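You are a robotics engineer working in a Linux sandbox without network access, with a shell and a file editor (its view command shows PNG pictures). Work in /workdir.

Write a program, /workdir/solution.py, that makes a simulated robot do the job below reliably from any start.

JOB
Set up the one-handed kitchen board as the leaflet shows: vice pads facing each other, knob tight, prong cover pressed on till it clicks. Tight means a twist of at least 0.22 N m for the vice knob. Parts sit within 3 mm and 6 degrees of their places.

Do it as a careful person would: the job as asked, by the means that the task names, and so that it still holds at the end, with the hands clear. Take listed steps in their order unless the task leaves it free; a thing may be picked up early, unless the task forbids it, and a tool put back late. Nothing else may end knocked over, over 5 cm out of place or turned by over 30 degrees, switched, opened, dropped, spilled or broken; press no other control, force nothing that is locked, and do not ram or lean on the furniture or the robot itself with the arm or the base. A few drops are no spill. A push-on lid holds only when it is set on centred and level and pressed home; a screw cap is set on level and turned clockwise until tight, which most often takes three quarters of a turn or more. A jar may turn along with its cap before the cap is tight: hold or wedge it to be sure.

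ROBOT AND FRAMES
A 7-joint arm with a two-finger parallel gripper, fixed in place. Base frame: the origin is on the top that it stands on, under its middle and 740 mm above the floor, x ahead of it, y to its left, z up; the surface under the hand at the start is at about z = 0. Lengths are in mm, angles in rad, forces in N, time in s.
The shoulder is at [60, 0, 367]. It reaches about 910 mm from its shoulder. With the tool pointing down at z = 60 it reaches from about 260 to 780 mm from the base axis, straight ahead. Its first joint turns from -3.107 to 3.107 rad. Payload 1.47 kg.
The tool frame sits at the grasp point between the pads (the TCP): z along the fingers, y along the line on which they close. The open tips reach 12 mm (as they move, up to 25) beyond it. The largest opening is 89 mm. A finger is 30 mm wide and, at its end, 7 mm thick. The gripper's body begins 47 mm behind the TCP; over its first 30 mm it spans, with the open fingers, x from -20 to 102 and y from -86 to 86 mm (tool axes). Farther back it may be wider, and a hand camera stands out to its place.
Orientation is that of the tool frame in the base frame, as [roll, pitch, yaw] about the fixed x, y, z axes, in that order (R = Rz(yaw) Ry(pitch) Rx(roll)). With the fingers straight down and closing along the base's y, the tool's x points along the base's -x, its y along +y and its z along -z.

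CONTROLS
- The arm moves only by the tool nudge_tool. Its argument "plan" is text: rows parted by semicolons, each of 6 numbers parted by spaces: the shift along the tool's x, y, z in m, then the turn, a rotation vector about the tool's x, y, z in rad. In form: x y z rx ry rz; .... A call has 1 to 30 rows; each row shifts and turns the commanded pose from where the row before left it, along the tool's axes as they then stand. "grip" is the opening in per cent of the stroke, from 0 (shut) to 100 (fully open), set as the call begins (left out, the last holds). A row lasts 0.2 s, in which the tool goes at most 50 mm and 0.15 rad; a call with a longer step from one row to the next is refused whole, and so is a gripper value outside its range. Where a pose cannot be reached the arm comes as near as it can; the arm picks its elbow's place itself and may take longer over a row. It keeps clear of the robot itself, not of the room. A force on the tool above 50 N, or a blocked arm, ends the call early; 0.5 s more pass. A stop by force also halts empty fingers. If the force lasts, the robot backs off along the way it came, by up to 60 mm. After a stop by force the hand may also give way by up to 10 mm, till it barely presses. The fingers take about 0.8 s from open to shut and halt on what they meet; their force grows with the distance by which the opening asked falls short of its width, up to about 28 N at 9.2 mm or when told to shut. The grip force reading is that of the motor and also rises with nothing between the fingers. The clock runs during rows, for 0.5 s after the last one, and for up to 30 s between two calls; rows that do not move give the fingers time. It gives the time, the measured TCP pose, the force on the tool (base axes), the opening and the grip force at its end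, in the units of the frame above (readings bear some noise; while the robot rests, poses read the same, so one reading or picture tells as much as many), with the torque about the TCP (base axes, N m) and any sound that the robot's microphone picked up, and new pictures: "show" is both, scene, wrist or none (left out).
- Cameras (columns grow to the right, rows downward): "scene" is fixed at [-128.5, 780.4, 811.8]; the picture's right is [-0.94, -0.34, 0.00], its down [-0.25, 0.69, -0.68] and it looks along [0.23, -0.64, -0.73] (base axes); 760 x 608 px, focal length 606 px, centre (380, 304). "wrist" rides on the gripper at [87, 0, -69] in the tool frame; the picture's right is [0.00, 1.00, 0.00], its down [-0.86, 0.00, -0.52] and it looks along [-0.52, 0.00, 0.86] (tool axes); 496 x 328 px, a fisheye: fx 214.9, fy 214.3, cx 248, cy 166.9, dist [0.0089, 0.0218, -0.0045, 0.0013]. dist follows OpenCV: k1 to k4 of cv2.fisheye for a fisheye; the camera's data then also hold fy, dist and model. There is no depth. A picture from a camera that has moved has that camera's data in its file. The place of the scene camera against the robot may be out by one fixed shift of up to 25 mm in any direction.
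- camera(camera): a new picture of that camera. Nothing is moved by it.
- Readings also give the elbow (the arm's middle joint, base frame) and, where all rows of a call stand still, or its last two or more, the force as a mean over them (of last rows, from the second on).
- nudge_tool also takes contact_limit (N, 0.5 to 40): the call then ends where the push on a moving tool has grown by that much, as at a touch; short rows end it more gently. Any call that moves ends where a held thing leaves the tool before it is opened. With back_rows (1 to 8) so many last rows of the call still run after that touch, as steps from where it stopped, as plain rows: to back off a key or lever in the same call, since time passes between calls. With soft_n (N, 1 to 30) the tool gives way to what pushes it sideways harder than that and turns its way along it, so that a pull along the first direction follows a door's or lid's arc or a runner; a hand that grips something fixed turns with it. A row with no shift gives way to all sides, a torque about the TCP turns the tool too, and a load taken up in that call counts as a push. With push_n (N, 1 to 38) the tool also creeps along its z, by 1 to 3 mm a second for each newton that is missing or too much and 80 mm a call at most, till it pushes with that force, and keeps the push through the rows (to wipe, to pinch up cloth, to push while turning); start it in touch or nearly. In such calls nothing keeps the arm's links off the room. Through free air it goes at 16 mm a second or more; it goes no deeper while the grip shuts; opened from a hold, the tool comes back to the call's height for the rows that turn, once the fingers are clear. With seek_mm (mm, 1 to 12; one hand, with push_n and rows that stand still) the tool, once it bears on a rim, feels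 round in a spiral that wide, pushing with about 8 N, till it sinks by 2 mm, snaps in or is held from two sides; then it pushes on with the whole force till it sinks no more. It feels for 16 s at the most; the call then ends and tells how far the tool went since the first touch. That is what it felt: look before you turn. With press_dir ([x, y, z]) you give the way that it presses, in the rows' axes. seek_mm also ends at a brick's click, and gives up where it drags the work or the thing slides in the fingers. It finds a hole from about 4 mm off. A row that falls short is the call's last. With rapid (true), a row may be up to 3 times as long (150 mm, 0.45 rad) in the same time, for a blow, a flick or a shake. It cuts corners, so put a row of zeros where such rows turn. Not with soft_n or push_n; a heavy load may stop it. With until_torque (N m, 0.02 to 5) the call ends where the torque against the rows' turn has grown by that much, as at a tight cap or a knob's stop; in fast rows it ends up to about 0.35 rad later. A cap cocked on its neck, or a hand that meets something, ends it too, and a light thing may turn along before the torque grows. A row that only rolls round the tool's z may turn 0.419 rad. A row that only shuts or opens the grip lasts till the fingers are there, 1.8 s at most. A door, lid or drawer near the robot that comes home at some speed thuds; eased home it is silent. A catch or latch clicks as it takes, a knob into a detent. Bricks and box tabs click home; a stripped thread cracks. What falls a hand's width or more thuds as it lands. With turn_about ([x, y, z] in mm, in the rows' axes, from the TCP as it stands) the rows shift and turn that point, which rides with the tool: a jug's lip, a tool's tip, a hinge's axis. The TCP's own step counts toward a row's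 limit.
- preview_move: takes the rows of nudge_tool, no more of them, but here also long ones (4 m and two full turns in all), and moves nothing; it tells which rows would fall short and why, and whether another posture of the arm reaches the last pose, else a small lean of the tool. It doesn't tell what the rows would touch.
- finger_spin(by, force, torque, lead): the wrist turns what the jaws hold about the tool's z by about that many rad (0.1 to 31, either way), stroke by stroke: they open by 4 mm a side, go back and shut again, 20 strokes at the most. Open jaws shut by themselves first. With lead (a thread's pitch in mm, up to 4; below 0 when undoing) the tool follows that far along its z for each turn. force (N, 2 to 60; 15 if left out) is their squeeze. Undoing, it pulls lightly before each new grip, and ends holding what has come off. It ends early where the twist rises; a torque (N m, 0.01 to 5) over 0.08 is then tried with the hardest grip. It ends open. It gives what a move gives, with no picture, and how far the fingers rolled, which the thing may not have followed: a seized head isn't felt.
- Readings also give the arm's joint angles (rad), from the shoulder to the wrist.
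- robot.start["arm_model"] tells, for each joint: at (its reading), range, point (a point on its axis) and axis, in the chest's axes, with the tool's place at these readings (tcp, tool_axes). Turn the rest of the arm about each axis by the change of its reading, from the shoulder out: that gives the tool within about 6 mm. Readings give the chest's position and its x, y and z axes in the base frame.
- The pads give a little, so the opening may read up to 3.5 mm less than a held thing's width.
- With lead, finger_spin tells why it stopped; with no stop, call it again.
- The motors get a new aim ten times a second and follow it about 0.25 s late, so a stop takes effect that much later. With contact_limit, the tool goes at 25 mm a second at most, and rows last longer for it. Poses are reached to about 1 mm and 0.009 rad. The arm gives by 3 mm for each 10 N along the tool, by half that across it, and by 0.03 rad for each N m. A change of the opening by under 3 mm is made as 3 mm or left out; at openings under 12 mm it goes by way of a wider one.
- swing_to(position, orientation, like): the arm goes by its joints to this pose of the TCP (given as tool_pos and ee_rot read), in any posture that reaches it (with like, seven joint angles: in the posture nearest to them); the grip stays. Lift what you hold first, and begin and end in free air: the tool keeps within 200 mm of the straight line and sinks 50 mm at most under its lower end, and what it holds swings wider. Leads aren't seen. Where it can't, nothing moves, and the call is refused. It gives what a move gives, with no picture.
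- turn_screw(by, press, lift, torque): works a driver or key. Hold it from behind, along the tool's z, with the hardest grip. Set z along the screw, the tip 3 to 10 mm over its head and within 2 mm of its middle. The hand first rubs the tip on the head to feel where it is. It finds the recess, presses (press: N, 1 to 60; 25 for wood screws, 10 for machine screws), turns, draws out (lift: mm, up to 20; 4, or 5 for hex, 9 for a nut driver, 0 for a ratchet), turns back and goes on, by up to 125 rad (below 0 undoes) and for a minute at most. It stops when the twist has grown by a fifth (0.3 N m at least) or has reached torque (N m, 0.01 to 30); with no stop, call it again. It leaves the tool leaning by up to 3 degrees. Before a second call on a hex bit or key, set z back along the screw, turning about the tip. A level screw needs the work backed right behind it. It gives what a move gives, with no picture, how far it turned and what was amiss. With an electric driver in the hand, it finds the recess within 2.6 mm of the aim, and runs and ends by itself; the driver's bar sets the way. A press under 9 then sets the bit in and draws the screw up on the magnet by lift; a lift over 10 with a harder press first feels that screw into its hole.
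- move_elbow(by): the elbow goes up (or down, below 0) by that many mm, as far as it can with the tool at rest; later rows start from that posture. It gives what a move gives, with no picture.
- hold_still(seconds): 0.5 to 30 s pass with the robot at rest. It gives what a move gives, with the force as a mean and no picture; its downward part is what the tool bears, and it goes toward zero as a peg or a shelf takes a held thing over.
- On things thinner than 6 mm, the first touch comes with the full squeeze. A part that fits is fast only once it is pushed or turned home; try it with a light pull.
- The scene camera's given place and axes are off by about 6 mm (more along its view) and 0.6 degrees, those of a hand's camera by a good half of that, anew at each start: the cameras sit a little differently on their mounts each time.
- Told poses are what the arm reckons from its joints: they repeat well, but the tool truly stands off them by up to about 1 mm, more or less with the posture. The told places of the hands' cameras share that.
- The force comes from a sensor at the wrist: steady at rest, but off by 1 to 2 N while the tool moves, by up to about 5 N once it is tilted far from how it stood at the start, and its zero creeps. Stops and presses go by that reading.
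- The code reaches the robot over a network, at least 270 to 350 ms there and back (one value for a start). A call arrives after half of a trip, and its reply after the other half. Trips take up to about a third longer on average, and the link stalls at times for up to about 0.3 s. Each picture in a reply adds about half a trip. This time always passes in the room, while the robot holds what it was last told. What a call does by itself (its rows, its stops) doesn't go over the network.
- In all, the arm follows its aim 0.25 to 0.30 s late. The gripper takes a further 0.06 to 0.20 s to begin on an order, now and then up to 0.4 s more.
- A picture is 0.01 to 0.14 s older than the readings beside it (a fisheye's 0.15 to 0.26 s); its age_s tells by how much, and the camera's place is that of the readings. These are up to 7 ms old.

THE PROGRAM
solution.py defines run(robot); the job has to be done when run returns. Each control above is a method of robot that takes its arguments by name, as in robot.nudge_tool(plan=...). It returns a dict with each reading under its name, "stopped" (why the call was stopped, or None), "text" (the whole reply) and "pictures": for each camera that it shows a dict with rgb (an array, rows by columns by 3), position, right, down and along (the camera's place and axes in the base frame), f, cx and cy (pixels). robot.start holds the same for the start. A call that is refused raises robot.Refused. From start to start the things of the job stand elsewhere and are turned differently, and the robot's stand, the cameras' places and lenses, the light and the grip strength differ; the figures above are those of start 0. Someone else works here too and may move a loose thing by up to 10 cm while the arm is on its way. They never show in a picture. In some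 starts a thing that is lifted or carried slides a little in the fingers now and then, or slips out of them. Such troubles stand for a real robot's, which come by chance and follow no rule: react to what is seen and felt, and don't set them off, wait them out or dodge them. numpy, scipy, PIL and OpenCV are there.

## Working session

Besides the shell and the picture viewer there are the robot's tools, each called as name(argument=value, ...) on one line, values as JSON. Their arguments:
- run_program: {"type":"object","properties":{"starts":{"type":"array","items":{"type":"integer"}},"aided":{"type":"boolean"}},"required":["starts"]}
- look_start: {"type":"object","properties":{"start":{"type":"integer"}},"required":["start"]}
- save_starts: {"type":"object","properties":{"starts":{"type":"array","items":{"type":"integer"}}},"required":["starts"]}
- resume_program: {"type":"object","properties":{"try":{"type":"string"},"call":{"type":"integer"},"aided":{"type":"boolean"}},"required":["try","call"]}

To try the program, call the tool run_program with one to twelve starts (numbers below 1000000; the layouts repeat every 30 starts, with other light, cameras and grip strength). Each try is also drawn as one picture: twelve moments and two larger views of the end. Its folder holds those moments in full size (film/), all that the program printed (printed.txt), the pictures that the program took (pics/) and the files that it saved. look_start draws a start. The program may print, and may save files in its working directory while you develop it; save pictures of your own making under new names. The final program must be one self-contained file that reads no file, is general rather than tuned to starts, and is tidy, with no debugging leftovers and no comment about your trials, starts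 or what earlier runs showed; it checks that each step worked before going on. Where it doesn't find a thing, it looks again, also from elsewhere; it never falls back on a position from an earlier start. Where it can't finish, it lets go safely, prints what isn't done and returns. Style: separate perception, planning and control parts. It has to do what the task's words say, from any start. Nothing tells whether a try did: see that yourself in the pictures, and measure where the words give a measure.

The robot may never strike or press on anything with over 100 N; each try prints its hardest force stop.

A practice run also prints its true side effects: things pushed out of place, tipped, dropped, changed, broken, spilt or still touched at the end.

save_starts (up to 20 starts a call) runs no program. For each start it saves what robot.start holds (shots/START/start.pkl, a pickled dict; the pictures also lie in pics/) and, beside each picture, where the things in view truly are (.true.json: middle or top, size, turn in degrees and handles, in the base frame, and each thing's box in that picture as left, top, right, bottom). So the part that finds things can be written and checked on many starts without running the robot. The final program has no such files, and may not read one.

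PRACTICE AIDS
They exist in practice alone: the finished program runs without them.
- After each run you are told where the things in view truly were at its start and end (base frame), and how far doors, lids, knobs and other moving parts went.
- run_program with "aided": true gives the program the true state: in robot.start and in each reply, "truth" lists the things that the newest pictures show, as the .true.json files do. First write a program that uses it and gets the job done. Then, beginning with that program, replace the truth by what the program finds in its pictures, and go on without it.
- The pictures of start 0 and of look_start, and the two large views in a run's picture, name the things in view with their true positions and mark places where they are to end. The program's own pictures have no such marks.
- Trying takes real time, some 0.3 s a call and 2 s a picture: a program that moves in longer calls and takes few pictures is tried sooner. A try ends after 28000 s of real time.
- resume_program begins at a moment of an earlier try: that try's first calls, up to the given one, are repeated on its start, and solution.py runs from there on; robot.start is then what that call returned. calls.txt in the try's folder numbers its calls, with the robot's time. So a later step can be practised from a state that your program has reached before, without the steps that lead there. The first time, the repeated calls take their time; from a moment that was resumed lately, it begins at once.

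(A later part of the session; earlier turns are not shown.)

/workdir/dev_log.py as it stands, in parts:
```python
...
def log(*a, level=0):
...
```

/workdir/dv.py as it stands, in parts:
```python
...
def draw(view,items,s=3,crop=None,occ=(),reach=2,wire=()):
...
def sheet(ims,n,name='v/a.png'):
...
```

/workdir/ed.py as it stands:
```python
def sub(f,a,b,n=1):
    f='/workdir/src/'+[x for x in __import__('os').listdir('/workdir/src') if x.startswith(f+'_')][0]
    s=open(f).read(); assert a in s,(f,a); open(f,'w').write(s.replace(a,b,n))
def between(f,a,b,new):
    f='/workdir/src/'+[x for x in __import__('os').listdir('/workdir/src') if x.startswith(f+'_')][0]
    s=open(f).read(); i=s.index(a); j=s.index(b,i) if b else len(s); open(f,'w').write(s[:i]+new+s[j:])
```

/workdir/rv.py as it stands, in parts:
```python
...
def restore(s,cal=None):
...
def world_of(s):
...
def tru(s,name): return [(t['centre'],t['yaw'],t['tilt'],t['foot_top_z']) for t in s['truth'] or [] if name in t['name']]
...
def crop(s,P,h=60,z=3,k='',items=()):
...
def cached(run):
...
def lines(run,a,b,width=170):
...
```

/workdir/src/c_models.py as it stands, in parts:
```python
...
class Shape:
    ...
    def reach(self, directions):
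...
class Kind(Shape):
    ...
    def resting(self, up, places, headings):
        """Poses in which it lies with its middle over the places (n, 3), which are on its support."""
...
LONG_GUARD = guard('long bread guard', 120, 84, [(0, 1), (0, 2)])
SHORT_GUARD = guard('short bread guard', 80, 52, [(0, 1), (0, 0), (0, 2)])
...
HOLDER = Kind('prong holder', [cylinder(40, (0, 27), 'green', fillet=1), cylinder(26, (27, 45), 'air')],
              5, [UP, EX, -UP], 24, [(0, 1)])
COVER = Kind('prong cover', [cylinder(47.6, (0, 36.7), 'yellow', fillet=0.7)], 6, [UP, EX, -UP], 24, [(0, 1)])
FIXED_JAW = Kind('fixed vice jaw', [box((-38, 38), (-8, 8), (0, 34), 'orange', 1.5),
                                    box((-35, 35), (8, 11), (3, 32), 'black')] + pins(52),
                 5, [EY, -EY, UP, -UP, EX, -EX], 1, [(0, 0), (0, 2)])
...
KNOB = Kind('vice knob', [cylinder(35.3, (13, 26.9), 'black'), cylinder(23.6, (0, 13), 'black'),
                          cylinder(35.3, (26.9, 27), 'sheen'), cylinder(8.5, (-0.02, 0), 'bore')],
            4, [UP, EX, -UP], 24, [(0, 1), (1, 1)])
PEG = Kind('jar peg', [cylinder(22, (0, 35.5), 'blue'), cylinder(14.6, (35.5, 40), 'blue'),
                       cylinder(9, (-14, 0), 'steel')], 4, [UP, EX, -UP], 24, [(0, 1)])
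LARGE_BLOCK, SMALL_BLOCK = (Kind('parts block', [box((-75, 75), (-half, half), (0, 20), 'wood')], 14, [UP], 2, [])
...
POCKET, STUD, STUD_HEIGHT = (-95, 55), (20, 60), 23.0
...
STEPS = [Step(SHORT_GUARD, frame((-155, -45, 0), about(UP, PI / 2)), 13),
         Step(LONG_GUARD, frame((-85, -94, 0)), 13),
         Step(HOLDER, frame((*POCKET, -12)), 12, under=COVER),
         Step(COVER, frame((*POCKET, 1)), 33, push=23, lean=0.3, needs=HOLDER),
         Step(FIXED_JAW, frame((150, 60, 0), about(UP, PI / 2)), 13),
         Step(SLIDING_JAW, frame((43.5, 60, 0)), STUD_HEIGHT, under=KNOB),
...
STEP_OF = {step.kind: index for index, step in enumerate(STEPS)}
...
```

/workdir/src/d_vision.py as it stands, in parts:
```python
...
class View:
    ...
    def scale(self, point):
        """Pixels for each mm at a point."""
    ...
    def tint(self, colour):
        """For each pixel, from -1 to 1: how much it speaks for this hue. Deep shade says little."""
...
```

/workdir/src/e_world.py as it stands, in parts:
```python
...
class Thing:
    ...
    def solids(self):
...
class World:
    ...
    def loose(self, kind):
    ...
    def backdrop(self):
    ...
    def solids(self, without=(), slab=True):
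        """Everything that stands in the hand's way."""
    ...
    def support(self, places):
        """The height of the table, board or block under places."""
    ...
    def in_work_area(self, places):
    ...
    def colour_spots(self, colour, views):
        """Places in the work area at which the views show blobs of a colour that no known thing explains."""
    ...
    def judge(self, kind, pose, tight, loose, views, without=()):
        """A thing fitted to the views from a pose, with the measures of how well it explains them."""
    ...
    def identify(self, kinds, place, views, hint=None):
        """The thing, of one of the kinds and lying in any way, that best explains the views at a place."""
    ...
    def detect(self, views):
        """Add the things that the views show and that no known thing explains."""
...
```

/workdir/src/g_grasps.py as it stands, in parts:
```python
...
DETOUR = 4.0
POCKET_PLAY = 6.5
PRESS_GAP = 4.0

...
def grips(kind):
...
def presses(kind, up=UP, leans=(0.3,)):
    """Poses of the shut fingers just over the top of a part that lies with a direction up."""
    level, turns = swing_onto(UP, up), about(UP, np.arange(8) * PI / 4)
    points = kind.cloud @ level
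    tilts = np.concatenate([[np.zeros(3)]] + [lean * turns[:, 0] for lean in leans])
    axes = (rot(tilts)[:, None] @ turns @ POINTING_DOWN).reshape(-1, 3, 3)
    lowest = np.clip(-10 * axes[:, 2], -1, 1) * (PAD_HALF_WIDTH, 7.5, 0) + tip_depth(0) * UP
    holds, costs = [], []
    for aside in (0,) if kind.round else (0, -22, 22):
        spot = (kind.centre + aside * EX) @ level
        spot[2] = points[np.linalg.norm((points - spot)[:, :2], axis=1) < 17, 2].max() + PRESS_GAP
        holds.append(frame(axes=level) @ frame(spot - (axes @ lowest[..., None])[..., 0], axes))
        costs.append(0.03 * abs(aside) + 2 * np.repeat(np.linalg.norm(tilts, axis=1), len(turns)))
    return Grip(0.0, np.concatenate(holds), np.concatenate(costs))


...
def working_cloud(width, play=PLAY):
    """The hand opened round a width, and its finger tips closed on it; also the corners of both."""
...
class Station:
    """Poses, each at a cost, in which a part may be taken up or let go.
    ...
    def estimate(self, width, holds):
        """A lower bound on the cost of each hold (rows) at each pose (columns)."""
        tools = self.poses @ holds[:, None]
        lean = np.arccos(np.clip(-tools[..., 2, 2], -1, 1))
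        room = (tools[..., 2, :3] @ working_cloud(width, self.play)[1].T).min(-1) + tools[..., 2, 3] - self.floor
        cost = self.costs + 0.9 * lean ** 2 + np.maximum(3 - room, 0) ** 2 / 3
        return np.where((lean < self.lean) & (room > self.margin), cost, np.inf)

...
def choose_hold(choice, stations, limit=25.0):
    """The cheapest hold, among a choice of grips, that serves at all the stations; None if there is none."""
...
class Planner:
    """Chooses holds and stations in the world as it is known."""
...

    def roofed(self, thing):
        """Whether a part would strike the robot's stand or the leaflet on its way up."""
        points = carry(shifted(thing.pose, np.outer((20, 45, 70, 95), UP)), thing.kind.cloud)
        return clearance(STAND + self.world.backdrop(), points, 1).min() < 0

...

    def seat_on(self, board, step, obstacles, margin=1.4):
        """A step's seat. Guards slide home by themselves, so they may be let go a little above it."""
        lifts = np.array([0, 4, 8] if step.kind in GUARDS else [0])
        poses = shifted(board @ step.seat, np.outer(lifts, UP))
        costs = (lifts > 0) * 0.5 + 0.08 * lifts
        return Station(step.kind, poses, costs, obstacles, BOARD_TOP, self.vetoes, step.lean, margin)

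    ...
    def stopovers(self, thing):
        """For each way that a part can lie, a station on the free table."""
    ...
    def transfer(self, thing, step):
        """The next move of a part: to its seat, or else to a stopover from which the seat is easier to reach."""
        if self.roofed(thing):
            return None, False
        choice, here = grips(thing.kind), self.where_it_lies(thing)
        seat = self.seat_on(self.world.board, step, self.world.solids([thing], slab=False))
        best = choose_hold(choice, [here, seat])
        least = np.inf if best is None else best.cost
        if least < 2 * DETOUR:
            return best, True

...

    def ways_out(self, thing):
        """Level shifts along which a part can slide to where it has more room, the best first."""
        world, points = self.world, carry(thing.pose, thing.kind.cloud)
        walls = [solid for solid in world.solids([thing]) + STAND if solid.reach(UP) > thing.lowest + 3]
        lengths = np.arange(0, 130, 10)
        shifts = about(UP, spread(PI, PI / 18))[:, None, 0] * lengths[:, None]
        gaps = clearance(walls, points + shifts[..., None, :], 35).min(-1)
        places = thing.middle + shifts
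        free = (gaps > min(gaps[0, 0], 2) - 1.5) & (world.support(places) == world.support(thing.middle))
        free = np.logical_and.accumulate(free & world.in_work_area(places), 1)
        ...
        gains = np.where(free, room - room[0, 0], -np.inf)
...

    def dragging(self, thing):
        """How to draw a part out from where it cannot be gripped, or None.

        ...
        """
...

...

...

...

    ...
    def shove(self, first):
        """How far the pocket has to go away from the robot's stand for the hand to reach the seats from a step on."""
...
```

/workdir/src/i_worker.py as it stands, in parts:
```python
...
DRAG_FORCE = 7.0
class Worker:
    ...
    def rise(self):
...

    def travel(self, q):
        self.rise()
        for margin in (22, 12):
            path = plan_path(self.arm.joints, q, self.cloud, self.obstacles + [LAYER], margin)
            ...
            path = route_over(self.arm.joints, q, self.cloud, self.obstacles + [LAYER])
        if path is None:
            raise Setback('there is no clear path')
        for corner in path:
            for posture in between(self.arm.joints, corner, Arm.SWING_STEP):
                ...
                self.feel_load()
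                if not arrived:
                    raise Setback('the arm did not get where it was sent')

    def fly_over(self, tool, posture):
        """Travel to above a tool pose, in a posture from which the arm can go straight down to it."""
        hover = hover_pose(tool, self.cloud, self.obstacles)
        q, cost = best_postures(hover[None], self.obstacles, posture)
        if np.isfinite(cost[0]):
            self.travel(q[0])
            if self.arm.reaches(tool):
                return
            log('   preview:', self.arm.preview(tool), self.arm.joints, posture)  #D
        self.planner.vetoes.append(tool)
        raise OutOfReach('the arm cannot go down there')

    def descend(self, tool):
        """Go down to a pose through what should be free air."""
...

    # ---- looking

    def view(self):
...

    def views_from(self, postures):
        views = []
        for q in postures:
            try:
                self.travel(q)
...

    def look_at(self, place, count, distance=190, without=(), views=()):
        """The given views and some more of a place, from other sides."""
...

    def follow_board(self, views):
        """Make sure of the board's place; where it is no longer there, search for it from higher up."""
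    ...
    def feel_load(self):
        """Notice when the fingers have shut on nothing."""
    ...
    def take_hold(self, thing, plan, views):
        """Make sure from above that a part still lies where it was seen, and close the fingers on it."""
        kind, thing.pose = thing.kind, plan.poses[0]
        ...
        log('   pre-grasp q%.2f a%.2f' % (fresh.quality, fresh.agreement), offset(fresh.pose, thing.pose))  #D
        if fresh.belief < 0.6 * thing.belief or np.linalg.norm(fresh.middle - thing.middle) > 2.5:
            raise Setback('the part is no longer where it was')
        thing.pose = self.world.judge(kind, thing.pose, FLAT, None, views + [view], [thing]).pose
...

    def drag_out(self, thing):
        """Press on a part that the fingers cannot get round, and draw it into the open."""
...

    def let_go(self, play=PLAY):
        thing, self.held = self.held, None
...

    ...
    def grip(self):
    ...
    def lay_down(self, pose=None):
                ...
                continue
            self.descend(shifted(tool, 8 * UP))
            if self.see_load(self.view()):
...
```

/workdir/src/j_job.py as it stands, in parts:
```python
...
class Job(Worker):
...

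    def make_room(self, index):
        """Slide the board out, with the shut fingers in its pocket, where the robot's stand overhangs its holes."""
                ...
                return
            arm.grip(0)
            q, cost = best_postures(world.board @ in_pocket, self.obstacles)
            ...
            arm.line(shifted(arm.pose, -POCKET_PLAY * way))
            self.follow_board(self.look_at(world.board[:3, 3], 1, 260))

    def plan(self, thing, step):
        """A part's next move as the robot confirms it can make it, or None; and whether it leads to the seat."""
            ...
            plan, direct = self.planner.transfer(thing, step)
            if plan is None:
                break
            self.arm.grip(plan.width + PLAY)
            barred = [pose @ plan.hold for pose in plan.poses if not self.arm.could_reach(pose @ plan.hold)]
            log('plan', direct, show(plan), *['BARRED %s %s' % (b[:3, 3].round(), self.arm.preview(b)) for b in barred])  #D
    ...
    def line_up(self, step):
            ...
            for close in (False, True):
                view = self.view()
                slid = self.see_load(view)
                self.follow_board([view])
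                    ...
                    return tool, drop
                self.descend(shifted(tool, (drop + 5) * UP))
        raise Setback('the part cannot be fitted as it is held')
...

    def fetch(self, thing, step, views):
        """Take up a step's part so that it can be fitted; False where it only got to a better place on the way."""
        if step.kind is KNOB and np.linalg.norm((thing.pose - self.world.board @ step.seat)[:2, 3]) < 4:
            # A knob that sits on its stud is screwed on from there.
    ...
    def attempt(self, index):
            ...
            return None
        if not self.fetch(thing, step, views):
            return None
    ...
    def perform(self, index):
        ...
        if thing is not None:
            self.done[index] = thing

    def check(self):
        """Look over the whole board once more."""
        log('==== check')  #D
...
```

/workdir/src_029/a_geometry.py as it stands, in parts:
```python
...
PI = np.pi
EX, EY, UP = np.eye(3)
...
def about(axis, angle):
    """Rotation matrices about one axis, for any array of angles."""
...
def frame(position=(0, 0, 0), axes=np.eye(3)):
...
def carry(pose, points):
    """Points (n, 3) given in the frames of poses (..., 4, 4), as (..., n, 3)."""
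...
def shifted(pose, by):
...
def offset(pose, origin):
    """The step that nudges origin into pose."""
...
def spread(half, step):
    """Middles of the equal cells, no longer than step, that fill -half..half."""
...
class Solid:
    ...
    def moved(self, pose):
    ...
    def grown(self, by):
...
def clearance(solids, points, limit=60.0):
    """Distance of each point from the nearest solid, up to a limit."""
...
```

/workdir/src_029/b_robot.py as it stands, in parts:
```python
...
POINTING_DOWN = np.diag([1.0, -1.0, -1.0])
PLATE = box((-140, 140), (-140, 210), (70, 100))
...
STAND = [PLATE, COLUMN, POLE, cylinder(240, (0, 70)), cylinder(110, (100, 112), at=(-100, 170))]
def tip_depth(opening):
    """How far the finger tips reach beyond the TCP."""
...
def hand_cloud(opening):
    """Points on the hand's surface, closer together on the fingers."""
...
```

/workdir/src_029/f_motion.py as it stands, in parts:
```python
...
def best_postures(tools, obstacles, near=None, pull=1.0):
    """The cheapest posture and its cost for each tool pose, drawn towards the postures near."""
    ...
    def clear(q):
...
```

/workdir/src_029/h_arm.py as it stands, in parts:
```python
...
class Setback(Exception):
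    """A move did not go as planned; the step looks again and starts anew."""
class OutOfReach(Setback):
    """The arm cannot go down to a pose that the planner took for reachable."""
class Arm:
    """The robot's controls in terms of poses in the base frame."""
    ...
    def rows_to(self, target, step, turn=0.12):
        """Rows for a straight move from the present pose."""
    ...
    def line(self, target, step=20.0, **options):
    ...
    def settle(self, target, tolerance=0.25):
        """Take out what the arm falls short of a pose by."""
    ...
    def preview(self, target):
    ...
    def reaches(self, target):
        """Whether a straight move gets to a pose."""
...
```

View /workdir/v/a.png

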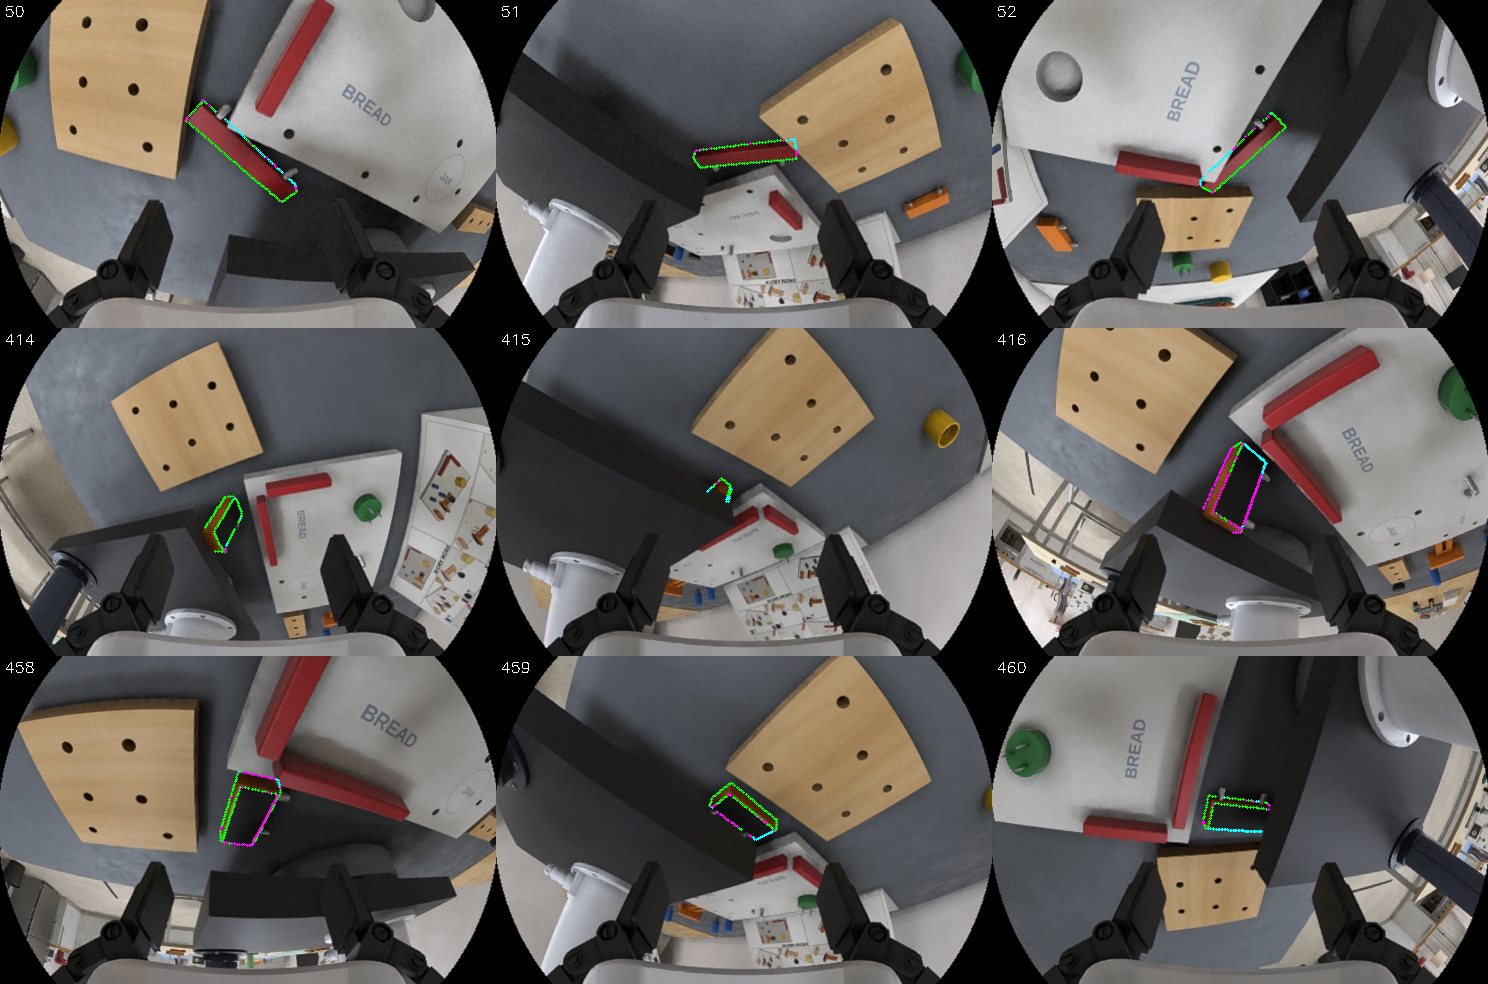

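```bash
cd /workdir && python - <<'EOF'
from ed import *
between('g',"    def roofed(self, thing):","    def seat_on(",'''    def roofed(self, kind, pose):
        """Whether a part would strike the robot's stand or the leaflet on its way up."""
        points = carry(shifted(pose, np.outer((20, 45, 70, 95), UP)), kind.cloud)
        return clearance(STAND + self.world.backdrop(), points, 1).min() < 0

    def where_it_lies(self, thing, lean=1.1, shift=0.0):
        floor = self.world.support(thing.middle) if thing.lowest > 8 else 0.0
        pose = shifted(thing.pose, shift)
        return Station(thing.kind, pose[None], 0, self.world.solids([thing]), floor, self.vetoes, lean)

''')
sub('g',"if self.roofed(thing):","if self.roofed(thing.kind, thing.pose):")
between('g',"    def ways_out(self, thing):","    def dragging(",'''    def grasp_cost(self, thing, shift, limit=12.0):
        """How awkward it would be to take a part after a shift."""
        here = self.where_it_lies(thing, shift=shift)
        plan = None if self.roofed(thing.kind, here.poses[0]) else choose_hold(grips(thing.kind), [here], limit)
        return limit if plan is None else plan.cost

    def ways_out(self, thing):
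        """Level shifts along which a part can slide to where it is easier to take or has more room, the best first."""
        world, points = self.world, carry(thing.pose, thing.kind.cloud)
        walls = [solid for solid in world.solids([thing]) + STAND if solid.reach(UP) > thing.lowest + 3]
        lengths = np.arange(0, 130, 6)
        shifts = about(UP, spread(PI, PI / 12))[:, None, 0] * lengths[:, None]
        gaps = clearance(walls, points + shifts[..., None, :], 35).min(-1)
        places = thing.middle + shifts
        free = (gaps > min(gaps[0, 0], 2) - 2.5) & (world.support(places) == world.support(thing.middle))
        free = np.logical_and.accumulate(free & world.in_work_area(places), 1)
        room = gaps + 0.5 * clearance(STAND + world.backdrop(), places * (1, 1, 0) + 85 * UP, 80) - 0.08 * lengths
        gains, merits = np.where(free & (lengths > 6), room - room[0, 0], -np.inf), {}
        for way in np.nonzero(np.isfinite(gains).any(1))[0]:
            for stop in {gains[way].argmax(), min(free[way].sum() - 1, 4), min(free[way].sum() - 1, 10)}:
                merits[way, stop] = 0.1 * gains[way, stop] + 12 - self.grasp_cost(thing, shifts[way, stop])
        return [shifts[key] for key in sorted(merits, key=merits.get, reverse=True) if merits[key] > 0]

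''')
sub('g',"for aside in (0,) if kind.round else (0, -22, 22):","for aside in (0,) if kind.round else np.array([0, -0.35, 0.35, -0.7, 0.7]) * kind.radius:")
EOF
cat > q.py <<'EOF'
from rv import *
for run,k,K in (('033_start0',53,LONG_GUARD),('033_start10',419,FIXED_JAW),('033_start10',446,FIXED_JAW),('033_start10',461,FIXED_JAW),('029_start40',40,SHORT_GUARD)):
    V=cached(run); w=world_of(V[k]); t=w.loose(K)[0]; p=Planner(w); t0=time.time()
    W=p.ways_out(t); print(run,k,t.middle,t.pose[:3,0],len(W),[(s[:2].round(),round(p.grasp_cost(t,s),1)) for s in W[:5]],time.time()-t0)
    p.ways_out=lambda t: W
    d=p.dragging(t); print('   ',d and (d[0][:3,3],d[0][:3,2],d[1]),time.time()-t0)
EOF
OMP_NUM_THREADS=1 python q.py
```

```text
033_start0 53 [174.095 211.586   6.248] [-0.503 -0.865  0.   ] 1 [(array([-95., -13.]), 12.0)] 0.03524279594421387
    None 1.1799211502075195
033_start10 419 [158.838 165.203  39.258] [-0.31  -0.019  0.951] 27 [(array([11., 28.]), np.float64(2.5)), (array([11., 14.]), np.float64(2.7)), (array([ 9., 22.]), np.float64(2.6)), (array([11.,  5.]), np.float64(2.9)), (array([10.,  7.]), np.float64(2.8))] 2.0709710121154785
    (array([166.805, 162.276, 109.178]), array([ 0.177, -0.293, -0.939]), array([11.481, 27.716,  0.   ])) 2.5828466415405273
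033_start10 446 [152.4   172.916  10.898] [-1.    -0.004 -0.   ] 21 [(array([-33., -14.]), 12.0), (array([-36.,  -5.]), 12.0), (array([-29., -22.]), 12.0), (array([-30.,   4.]), 12.0), (array([-24.,   3.]), 12.0)] 0.04747962951660156
    (array([180.552, 179.22 ,  51.577]), array([-0.454, -0.457, -0.765]), array([-14.28 ,  10.958,   0.   ])) 1.6200032234191895
033_start10 461 [139.043 185.963  11.043] [-1.     0.005 -0.   ] 7 [(array([-19., -15.]), 12.0), (array([-18., -24.]), 12.0), (array([-33., -14.]), 12.0), (array([-15., -19.]), 12.0), (array([-22.,  -9.]), 12.0)] 0.04290938377380371
    None 1.3358721733093262
029_start40 40 [195.093 222.186  11.918] [0.991 0.134 0.   ] 8 [(array([125.,  16.]), np.float64(1.4)), (array([33., 14.]), np.float64(2.5)), (array([59.,  8.]), np.float64(4.2)), (array([22.,  9.]), np.float64(4.4)), (array([14., 11.]), np.float64(4.8))] 3.7956504821777344
    (array([209.418, 224.128,  61.188]), array([-0.,  0., -1.]), array([124.922,  16.446,   0.   ])) 4.335112571716309
```

```bash
cd /workdir && python - <<'EOF'
from ed import *
between('g',"    def ways_out(self, thing):","    def dragging(",'''    def ways_out(self, thing):
        """Level shifts along which a part can slide, the best first: to where it can be taken, or has more room."""
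        world, points = self.world, carry(thing.pose, thing.kind.cloud)
        walls = [solid for solid in world.solids([thing]) + STAND if solid.reach(UP) > thing.lowest + 3]
        lengths = np.arange(0, 130, 6)
        shifts = about(UP, spread(PI, PI / 12))[:, None, 0] * lengths[:, None]
        gaps = clearance(walls, points + shifts[..., None, :], 35).min(-1)
        places = thing.middle + shifts
        free = (gaps > min(gaps[0, 0], 2) - 2.5) & (world.support(places) == world.support(thing.middle))
        free = np.logical_and.accumulate(free & world.in_work_area(places), 1)
        openness = clearance([PLATE.grown(500 * UP)] + world.backdrop(), places, 80)
        gains, merits = np.where(free & (lengths > 6), gaps + openness - 0.08 * lengths, -np.inf), {}
        for way in np.nonzero(np.isfinite(gains).any(1))[0]:
            for stop in {gains[way].argmax(), min(free[way].sum() - 1, 4), min(free[way].sum() - 1, 10)}:
                cost = self.grasp_cost(thing, shifts[way, stop])
                if np.isfinite(cost) or openness[way, stop] > openness[0, 0] - 4:
                    merits[way, stop] = 0.1 * gains[way, stop] + 0.03 * min(lengths[stop], 30) - min(cost, 15)
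        return [shifts[key] for key in sorted(merits, key=merits.get, reverse=True)]

''')
between('g',"    def grasp_cost(","    def ways_out(",'''    def grasp_cost(self, thing, shift):
        """How awkward it would be to take a part after a shift."""
        here = self.where_it_lies(thing, shift=shift)
        plan = None if self.roofed(thing.kind, here.poses[0]) else choose_hold(grips(thing.kind), [here], 12)
        return np.inf if plan is None else plan.cost

''')
between('i',"    def drag_out(self, thing):","    def let_go(",'''    def drag_out(self, thing, tool, shift, posture):
        """Press on a part that the fingers cannot get round, and draw it into the open."""
        arm = self.arm
        log('drag', tool[:3, 3], tool[:3, 2], shift)  #D
        arm.grip(0)
        self.fly_over(shifted(tool, shift), posture)
        self.descend(shifted(tool, shift))
        self.planner.vetoes.append(tool)
        deepest = min(PRESS_GAP + 16, carry(tool, hand_cloud(0))[:, 2].min() - thing.lowest - 2)
        if arm.line(tool, 4, contact_limit=6) and not arm.line(shifted(tool, -deepest * UP), 0.9, contact_limit=3):
            log('   pressed', offset(arm.pose, tool), arm.force)  #D
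            start = arm.pose
            arm.run([Arm.STILL] * 3 + arm.rows_to(shifted(start, shift), 4.5), contact_limit=DRAG_FORCE + 14,
                    push_n=DRAG_FORCE, press_dir=(-start[2, :3]).tolist())
            log('   dragged', offset(arm.pose, tool), arm.force, arm.reply['text'][-200:].replace('\\n', ' '))  #D
            thing.pose = shifted(thing.pose, (arm.pose - start)[:3, 3] * (1, 1, 0))
        arm.line(shifted(arm.pose, (tool[2, 3] - arm.pose[2, 3]) * UP))
        arm.line(shifted(tool, shift), 4, contact_limit=12)
        self.rise()

''')
sub('j',"""        if plan is None:
            self.drag_out(thing)
            return False
""","""        if plan is None:
            self.free_up(thing, index)
            return False
""")
sub('j',"""    def fetch(self, thing, step, views):
        \"\"\"Take up a step's part so that it can be fitted; False where it only got to a better place on the way.\"\"\"
""","""    def free_up(self, thing, index):
        \"\"\"Drag a part that cannot be gripped into the open; failing that, slide the board away from it.\"\"\"
        drag = self.planner.dragging(thing)
        if drag is not None:
            self.drag_out(thing, *drag)
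        elif not self.make_room(index, 22):
            raise Setback('no way was found to take the %s' % thing.kind.name)

    def fetch(self, thing, index, views):
        \"\"\"Take up a step's part so that it can be fitted; False where it only got to a better place on the way.\"\"\"
        step = STEPS[index]
""")
sub('j',"self.fetch(thing, step, views)","self.fetch(thing, index, views)")
between('j',"    def make_room(self, index):","            arm.grip(0)",'''    def make_room(self, index, least=0):
        """Slide the board out from the robot's stand, with the shut fingers in its pocket. True if it was moved.

        It goes as far as the hand needs to reach the seats from a step on, and no less than least.
        """
        world, arm = self.world, self.arm
        in_pocket = frame((*POCKET, tip_depth(0) - 8), about(UP, [0, PI]) @ POINTING_DOWN)
        for done in range(3):
            allowed = BOARD_LEEWAY - 0.9 * np.linalg.norm(world.board[:3, 3] - self.board_origin)
            shift = min(max(self.planner.shove(index), 0 if done else least), allowed)
            if shift < 5 or clearance(world.solids(slab=False), (world.board @ in_pocket)[0, :3, 3]) < 8:
                return done > 0
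''')
sub('j',"""            self.follow_board(self.look_at(world.board[:3, 3], 1, 260))
""","""            self.follow_board(self.look_at(world.board[:3, 3], 1, 260))
        return True
""")
sub('g',"POCKET_PLAY = 6.5\n","POCKET_PLAY, BOARD_LEEWAY = 6.5, 44.0\n")
# vetoes
between('i',"        q, cost = best_postures(hover[None], self.obstacles, posture)","    def descend(",'''        q, cost = best_postures(hover[None], self.obstacles, posture)
        if not (np.isfinite(cost[0]) and self.travel(q[0]) and self.arm.reaches(tool)):
            log('   not reached:', self.arm.preview(tool), self.arm.joints, posture, hover[:3, 3], self.arm.reply['text'][:400].replace('\\n', ' '))  #D
            self.planner.vetoes.append(tool)
            raise OutOfReach('the arm cannot go down there')

''')
sub('i',"""    def travel(self, q):
""","""    def travel(self, q):
        \"\"\"Go to a posture by a clear path; False where there is none or the arm does not follow it.\"\"\"
""")
sub('i',"""        if path is None:
            raise Setback('there is no clear path')
        for corner in path:""","""        for corner in path or ():""")
sub('i',"""                if not arrived:
                    raise Setback('the arm did not get where it was sent')
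""","""                if not arrived:
                    log('   did not arrive', posture, self.arm.joints, self.arm.reply['text'][:500].replace('\\n', ' '))  #D
                    return False
        return path is not None
""")
between('i',"    def views_from(self, postures):","    def look_at(",'''    def views_from(self, postures):
        return [self.view() for q in postures if self.travel(q)]

''')
sub('i',"""        if fresh.belief < 0.6 * thing.belief or np.linalg.norm(fresh.middle - thing.middle) > 2.5:
            raise""","""        faded = fresh.belief < 0.6 * thing.belief and fresh.quality < 0.7
        if faded or np.linalg.norm(fresh.middle - thing.middle) > 3.5:
            raise""")
EOF
grep -n "views_from\|look_at\|\.travel(" src/*.py dev_*.py | cut -c1-150
```

```text
src/i_worker.py:56:        if not (np.isfinite(cost[0]) and self.travel(q[0]) and self.arm.reaches(tool)):
src/i_worker.py:79:    def views_from(self, postures):
src/i_worker.py:80:        return [self.view() for q in postures if self.travel(q)]
src/i_worker.py:82:    def look_at(self, place, count, distance=190, without=(), views=()):
src/i_worker.py:87:        return list(views) + self.views_from(postures)
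src/i_worker.py:93:        views = self.look_at(self.world.board[:3, 3], 3, 330)
src/j_job.py:23:            views += self.views_from(survey_postures(radius, height, arm.pose[1, 3] > 0))
src/j_job.py:28:            close = self.views_from(calibration_postures(world.board, self.cloud, self.obstacles))
src/j_job.py:54:            views = self.look_at(place, 2, 300)
src/j_job.py:62:            views = self.look_at(thing.middle, more, without=[thing], views=views) if more else views
src/j_job.py:87:            views = self.look_at(place, 3, without=[thing])
src/j_job.py:126:            self.follow_board(self.look_at(world.board[:3, 3], 1, 260))
src/j_job.py:261:            views = self.look_at(thing.middle, 1, without=[thing], views=[self.view()])
src/j_job.py:276:        if not self.inspect(thing, step, self.look_at(thing.middle, 3, without=[thing])):
src/j_job.py:358:        views = [view for end in ends for view in self.look_at(end, 2, 230)]
dev_drop.py:24:            self.travel(q[0])
```

```bash
cd /workdir && python - <<'EOF'
from ed import *
between('i',"    def descend(self, tool):","    # ---- looking",'''    def descend(self, tool, above=0.0):
        """Go down to a pose, or to some height above it, through what should be free air."""
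        goal = shifted(tool, above * UP)
        self.arm.settle(shifted(tool, (self.arm.pose[2, 3] - tool[2, 3]) * UP), 1.5)
        arrived = self.arm.line(goal, 3.0, contact_limit=8)
        self.feel_load()
        if not arrived and self.arm.pose[2, 3] > goal[2, 3] + 2:
            self.planner.vetoes.append(tool)
            raise Setback('something is in the way')
        self.arm.settle(goal)

''')
sub('i',"self.descend(shifted(tool, 8 * UP))","self.descend(tool, 8)")
sub('j',"self.descend(shifted(tool, (drop + 5) * UP))","self.descend(tool, drop + 5)")
sub('i',"""        view = self.view()
        fresh = self.world.judge(""","""        self.planner.vetoes.append(thing.pose @ plan.hold)
        view = self.view()
        fresh = self.world.judge(""")
sub('i','''"""Make sure from above that a part still lies where it was seen, and close the fingers on it."""''','''"""Make sure from above that a part still lies where it was seen, and grip it. No grasp is tried twice."""''')
sub('j',"""            self.done[index] = thing

    def check""","""            self.done[index] = thing
            self.planner.vetoes.clear()

    def check""")
EOF
cat > q.py <<'EOF'
from rv import *
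for run,k,K in (('033_start0',53,LONG_GUARD),('033_start10',446,FIXED_JAW),('033_start10',461,FIXED_JAW),('029_start40',40,SHORT_GUARD)):
    V=cached(run); w=world_of(V[k]); t=w.loose(K)[0]; p=Planner(w); t0=time.time()
    W=p.ways_out(t); print(run,k,t.middle,t.pose[:3,0],len(W),[(s[:2].round(),round(p.grasp_cost(t,s),1)) for s in W[:5]],time.time()-t0)
    p.ways_out=lambda t: W
    d=p.dragging(t); print('   ',d and (d[0][:3,3],d[0][:3,2],d[1]),time.time()-t0)
def show(pl):
    if pl is None: return 'NONE'
    return 'c%.1f w%.0f ' % (pl.cost, pl.width) + ' '.join('%s tilt%.0f up%s' % ((P @ pl.hold)[:3, 3].round().astype(int), np.degrees(np.arccos(np.clip(-(P @ pl.hold)[2, 2], -1, 1))),P[2,:3].round(1)) for P in pl.poses)
for run,k,K in (('033_start10',94,COVER),('033_start11',102,HOLDER),('033_start5',450,KNOB),('033_start10',522,KNOB)):
    V=cached(run); w=world_of(V[k]); t=w.loose(K)[0]; p=Planner(w)
    for up in K.rests[::-1]:
        t.pose=K.resting(up,t.middle*(1,1,0)+w.support(t.middle)*UP,np.array(0.4)); keep=t.pose
        print(run,K.name,up)
        for n in range(5):
            t0=time.time(); plan,direct=p.transfer(t,STEPS[STEP_OF[K]]); print('    ',direct,show(plan),round(time.time()-t0,1))
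            if plan is None or direct: break
            t.pose=plan.poses[-1]
        t.pose=keep
EOF
OMP_NUM_THREADS=1 python q.py
```

```text
033_start0 53 [174.095 211.586   6.248] [-0.503 -0.865  0.   ] 0 [] 0.040900230407714844
    None 1.2528095245361328
033_start10 446 [152.4   172.916  10.898] [-1.    -0.004 -0.   ] 10 [(array([ 5., 36.]), inf), (array([ 3., 24.]), inf), (array([-3., 24.]), inf), (array([  3., -24.]), inf), (array([ -3., -24.]), inf)] 0.0514981746673584
    (array([167.139, 172.972,  47.03 ]), array([ 0., -0., -1.]), array([ 4.699, 35.692,  0.   ])) 0.6110382080078125
033_start10 461 [139.043 185.963  11.043] [-1.     0.005 -0.   ] 34 [(array([18., 24.]), inf), (array([15., 19.]), inf), (array([19., 15.]), inf), (array([ 15., -19.]), inf), (array([17.,  7.]), inf)] 0.05262875556945801
    (array([160.08 , 184.928,  51.169]), array([-0.244, -0.241, -0.939]), array([18.263, 23.801,  0.   ])) 0.5320100784301758
029_start40 40 [195.093 222.186  11.918] [0.991 0.134 0.   ] 7 [(array([125.,  16.]), np.float64(1.4)), (array([33., 14.]), np.float64(2.5)), (array([59.,  8.]), np.float64(4.2)), (array([22.,  9.]), np.float64(4.4)), (array([14., 11.]), np.float64(4.8))] 3.8399505615234375
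    (array([209.418, 224.128,  61.188]), array([-0.,  0., -1.]), array([124.922,  16.446,   0.   ])) 4.495722770690918
033_start10 prong cover [-0. -0. -1.]
     False c2.9 w48 [391 312  29] tilt45 up[-0. -0. -1.] [357 348  35] tilt45 up[1. 0. 0.] 3.1
     False c2.8 w48 [366 368  35] tilt45 up[1. 0. 0.] [313 474  29] tilt45 up[0. 0. 1.] 2.6
     True c2.1 w48 [319 483  27] tilt0 up[0. 0. 1.] [358 133  55] tilt0 up[-0.  0.  1.] 0.7
033_start10 prong cover [1. 0. 0.]
     False c3.3 w48 [372 301  35] tilt45 up[-1. -0.  0.] [369 366  29] tilt45 up[0. 0. 1.] 3.0
     True c2.1 w48 [361 358  27] tilt0 up[0. 0. 1.] [358 133  55] tilt0 up[-0.  0.  1.] 0.8
033_start10 prong cover [0. 0. 1.]
     True c2.1 w48 [382 306  27] tilt0 up[0. 0. 1.] [358 133  55] tilt0 up[-0.  0.  1.] 0.8
033_start11 prong holder [-0. -0. -1.]
     False c3.2 w40 [471 478  44] tilt45 up[-0.  0. -1.] [ 246 -418   32] tilt45 up[1. 0. 0.] 1.6
     True c5.1 w40 [ 209 -433   28] tilt60 up[-1. -0.  0.] [353 135  58] tilt30 up[ 0. -0.  1.] 0.1
033_start11 prong holder [1. 0. 0.]
     True c5.8 w40 [436 474  28] tilt60 up[-1. -0.  0.] [353 135  58] tilt30 up[ 0. -0.  1.] 0.1
033_start11 prong holder [0. 0. 1.]
     True c2.4 w40 [462 485  37] tilt0 up[0. 0. 1.] [350 128  54] tilt0 up[ 0. -0.  1.] 0.3
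033_start5 vice knob [-0. -0. -1.]
     True NONE 1.3
033_start5 vice knob [1. 0. 0.]
     False c4.7 w35 [ 250 -178   30] tilt45 up[-1. -0.  0.] [421 320  31] tilt45 up[0. 0. 1.] 1.8
     True c1.9 w35 [412 311  38] tilt0 up[0. 0. 1.] [439 -56  78] tilt0 up[-0.  0.  1.] 0.4
033_start5 vice knob [0. 0. 1.]
     True c2.3 w35 [ 261 -173   34] tilt0 up[0. 0. 1.] [439 -56  74] tilt0 up[-0.  0.  1.] 0.4
033_start10 vice knob [-0. -0. -1.]
     True NONE 1.0
033_start10 vice knob [1. 0. 0.]
     False c2.9 w35 [286   4  63] tilt15 up[-1. -0.  0.] [ 98 517  36] tilt15 up[-1. -0.  0.] 2.0
     False c3.6 w35 [116 524  32] tilt45 up[-1. -0.  0.] [  59 -430   33] tilt45 up[0. 0. 1.] 1.1
     True c2.0 w35 [  59 -416   38] tilt0 up[0. 0. 1.] [358  18  77] tilt0 up[ 0. -0.  1.] 0.2
033_start10 vice knob [0. 0. 1.]
     True c3.9 w35 [288   1  62] tilt0 up[0. 0. 1.] [365  18  73] tilt0 up[ 0. -0.  1.] 0.6
```

```bash
cd /workdir && cat > q.py <<'EOF'
from rv import *
V=cached('033_start5'); w=world_of(V[450]); t=w.loose(KNOB)[0]; p=Planner(w)
stops=p.stopovers(t)
for g in grips(KNOB):
    print(g.width,len(g.holds))
    for k,h in enumerate(g.holds):
        if h[2,2]>0.3 and h[2,2]<0.9:
            r=[]
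            for s in (stops[2],stops[1]):
                tools=s.poses@h; lean=np.arccos(np.clip(-tools[...,2,2],-1,1))
                room=(tools[...,2,:3]@working_cloud(g.width,s.play)[1].T).min(-1)+tools[...,2,3]
                r.append(np.where(lean<1.1,room,-99).max())
            if min(r)>-4: print(round(np.degrees(np.arccos(h[2,2]))),h[:3,3].round(1),round(g.costs[k],1),np.round(r,1))
EOF
OMP_NUM_THREADS=1 python q.py
```

```text
35.3 504
45 [-9.4  0.  -1.2] 2.7 [ 0.4 -0.7]
45 [-7.6  0.   0.6] 2.4 [-1.4 -2.5]
60 [-13.4   0.    2.3] 2.7 [-0.5  2.5]
60 [-11.3   0.    3.6] 2.6 [-1.7  0.4]
60 [-9.1  0.   4.8] 2.6 [-3.  -1.8]
45 [ 9.4  0.  -1.2] 2.7 [ 0.4 -0.7]
45 [7.6 0.  0.6] 2.4 [-1.4 -2.5]
30 [10.4  0.   0.2] 2.6 [-1.7  2.9]
30 [9.1 0.  2.3] 2.1 [-3.9  1.6]
30 [ 4.3  0.  -3.3] 2.9 [ 1.8 -3.2]
23.6 16
45 [ -8.2   0.  -15.6] 3.6 [14.3 -2.3]
45 [  8.2   0.  -15.6] 3.6 [14.3 -2.3]
```

```bash
cd /workdir && python - <<'EOF'
from ed import *
sub('c',"4, [UP, EX, -UP], 24, [(0, 1), (1, 1)])","4, [UP, EX, -UP], 24, [(0, 1)])")
sub('g',"""        return np.where((lean < self.lean) & (room > self.margin), cost, np.inf)""","""        # The knob is so low that it can only be turned over with the finger tips grazing the table.
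        least = self.margin - 2.5 * (self.kind is KNOB)
        return np.where((lean < self.lean) & (room > least), cost, np.inf)""")
EOF
cat > q.py <<'EOF'
from rv import *
def show(pl):
    if pl is None: return 'NONE'
    return 'c%.1f w%.0f ' % (pl.cost, pl.width) + ' '.join('%s tilt%.0f up%s' % ((P @ pl.hold)[:3, 3].round().astype(int), np.degrees(np.arccos(np.clip(-(P @ pl.hold)[2, 2], -1, 1))),P[2,:3].round(1)) for P in pl.poses)
for run,k,K in (('033_start5',450,KNOB),('033_start10',522,KNOB),('033_start6',158,KNOB)):
    V=cached(run); w=world_of(V[k]); t=w.loose(K)[0]; p=Planner(w)
    for up in K.rests[-1:]:
        t.pose=K.resting(up,t.middle*(1,1,0)+w.support(t.middle)*UP,np.array(0.4)); keep=t.pose
        print(run,K.name,up)
        for n in range(5):
            t0=time.time(); plan,direct=p.transfer(t,STEPS[STEP_OF[K]]); print('    ',direct,show(plan),round(time.time()-t0,1))
            if plan is None or direct: break
            t.pose=plan.poses[-1]
        t.pose=keep
lines('033_start2',300,332,140)
EOF
OMP_NUM_THREADS=1 python q.py
```

```text
033_start5 vice knob [-0. -0. -1.]
     False c9.3 w35 [ 259 -187   25] tilt60 up[-0. -0. -1.] [427 317  31] tilt30 up[-1. -0.  0.] 1.1
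     False c3.7 w35 [399 306  32] tilt45 up[-1. -0.  0.] [422 321  33] tilt45 up[0. 0. 1.] 1.0
     True c1.9 w35 [412 311  38] tilt0 up[0. 0. 1.] [439 -56  78] tilt0 up[-0.  0.  1.] 0.2
033_start10 vice knob [-0. -0. -1.]
     False c4.7 w35 [280   2  58] tilt15 up[-0.  0. -1.] [102 517  31] tilt15 up[-0. -0. -1.] 1.3
     False c8.7 w35 [116 522  25] tilt60 up[ 0.  0. -1.] [  65 -401   31] tilt30 up[-1. -0.  0.] 0.9
     False c3.6 w35 [  54 -429   32] tilt45 up[1. 0. 0.] [113 529  33] tilt45 up[0. 0. 1.] 0.9
     True c2.0 w35 [103 518  38] tilt0 up[0. 0. 1.] [358  18  77] tilt0 up[ 0. -0.  1.] 0.1
033_start6 vice knob [-0. -0. -1.]
     False c4.5 w35 [ -33 -221   51] tilt0 up[ 0.  0. -1.] [ -79 -460   30] tilt0 up[ 0. -0. -1.] 1.4
     False c8.4 w35 [ -92 -463   25] tilt60 up[-0. -0. -1.] [ -85 -474   31] tilt30 up[-1. -0.  0.] 0.9
     False c3.6 w35 [ -74 -446   32] tilt45 up[-1. -0.  0.] [525 -76  33] tilt45 up[0. 0. 1.] 0.8
     True c1.9 w35 [511 -72  38] tilt0 up[0. 0. 1.] [ 270 -350   78] tilt0 up[-0. -0.  1.] 0.1
1560  3199 300 admit fixed vice jaw [  18.4 -198.8    8. ] [-0. -1. -0.] q0.94 a0.70 p7550
1568  3217 303 admit fixed vice jaw [  18.8 -198.6    8.2] [ 0. -1.  0.] q0.85 a0.79 p6633
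1569  3225 303 plan False c2.3 w76 [  18 -203   25] tilt15 [  76 -382   25] tilt15
1573  3233 304    pre-grasp q0.99 a0.93 [-0.209  0.048 -0.075 -0.    -0.     0.004]
1577  3243 304    gripped 76.0 28.1 [ 0.074  0.186  0.201 -0.002 -0.001  0.002] [ 0.13 -0.27  1.81]
1580  3251 305    in hand a0.30
1585  3261 306    in hand a0.06
1586  3265 306    cut: stopped in row 11: the force on the tool changed by as much as was ask [  75.  -382.    25.7] [ 0.   1.1 -0.7]
1586  3265 306    touch [-0.587 -0.182  0.63   0.     0.003 -0.   ] [-0.1   0.04  0.78] False
1588  3269 306 ==== step fixed vice jaw
1598  3285 309 admit fixed vice jaw [  70.4 -383.4    8. ] [ 0. -1.  0.] q0.94 a0.82 p12040
1599  3290 309 plan True c3.4 w76 [  57 -389   24] tilt60 [ 349 -473   58] tilt30
1606  3305 310    pre-grasp q1.00 a0.91 [ 0.257 -0.286 -0.019 -0.     0.    -0.002]
1612  3318 310    gripped 76.0 27.8 [-0.29  -0.305  0.215 -0.007  0.    -0.001] [-0.7  -2.24  4.64]
1618  3330 310 TESTDROP fixed vice jaw [ 313. -486.    0.] 6
1620  3334 310 LOST fixed vice jaw 0.0 [ 301.4 -478.2  108.6]
1620  3334 310 SETBACK the part slipped out
1620  3334 310 ==== step fixed vice jaw
1621  3336 310 search [ 301. -478.    0.] ['fixed vice jaw']
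1628  3348 312 search [ 429. -530.   18.] ['fixed vice jaw']
1634  3360 314 search [ 119. -530.   18.] ['fixed vice jaw']
1639  3368 316 search [ 429. -310.   18.] ['fixed vice jaw']
1645  3380 318 search [ 119. -310.   18.] ['fixed vice jaw']
1649  3388 320 search [ 429. -750.   18.] ['fixed vice jaw']
1656  3402 322 search [ 119. -750.   18.] ['fixed vice jaw']
1662  3416 324 search [430. -90.  18.] ['fixed vice jaw']
1668  3428 326 search [430. 130.  18.] ['fixed vice jaw']
1672  3435 328 SETBACK the fixed vice jaw was not found
1672  3435 328 ==== step fixed vice jaw
1673  3436 328 search [421.  16.   0.] ['fixed vice jaw']
1677  3443 330 search [430. -90.  18.] ['fixed vice jaw']
1682  3454 332 search [430. 130.  18.] ['fixed vice jaw']
```

```bash
cd /workdir && cat > q.py <<'EOF'
from rv import *
V=cached('033_start2'); w=world_of(V[312]); views=[restore(V[k],w.calibration) for k in (311,312)]
T=tru(V[312],'fixed'); print(T, w.board[:3,3])
print(w.colour_spots('orange',views))
w.detect(views)
t=w.identify([FIXED_JAW],np.array(T[0][0]),views); print(t.middle,t.belief,[v.scale(t.middle) for v in views])
ims=[crop(V[k],np.array(T[0][0]),50,3,k,[t.solids]) for k in (311,312,313,314)]
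for k in (311,312,313,314):
    v=restore(V[k]); v.rgb=np.repeat((v.tint('orange')[...,None]+1)/2,3,2); ims.append(draw(v,[],3,(np.array(T[0][0]),150)))
sheet(ims,4)
EOF
OMP_NUM_THREADS=1 python q.py
```

```text
[([305.0, -481.0, 41.0], -90.0, 90, [28.0, 55.0])] [ 289.432 -309.865   27.993]
[]
  
   parts b up[0.1 0.  1. ] q0.08 a0.10 p24 | parts b up[-0.1  0.   1. ] q0.08 a-0.61 p117 | parts b up[-0.  0.  1.] q0.06 a-0.56 p80 | parts b up[ 0.1 -0.   1. ] q-0.04 a-0.35 p32 | parts b up[-0. -0.  1.] q-0.62 a-0.96 p147 | parts b up[0. 0. 1.] q-0.80 a-1.00 p68 |
  
   fixed v up[ 0.1 -1.   0. ] q0.85 a0.74 p3636 | fixed v up[-0.1 -1.   0. ] q0.88 a0.77 p3756 | fixed v up[-0.1 -1.   0. ] q0.88 a0.77 p3756 | fixed v up[ 0.1 -1.   0. ] q0.86 a0.74 p3636 | fixed v up[-0. -1.  0.] q0.34 a0.71 p2709 | fixed v up[-0.1  0.1 -1. ] q-0.39 a0.28 p3762 |
[ 299.381 -480.426   39.343] 1.6481229761213199 [np.float64(0.8269508431632373), np.float64(0.8047363651725538)]
```

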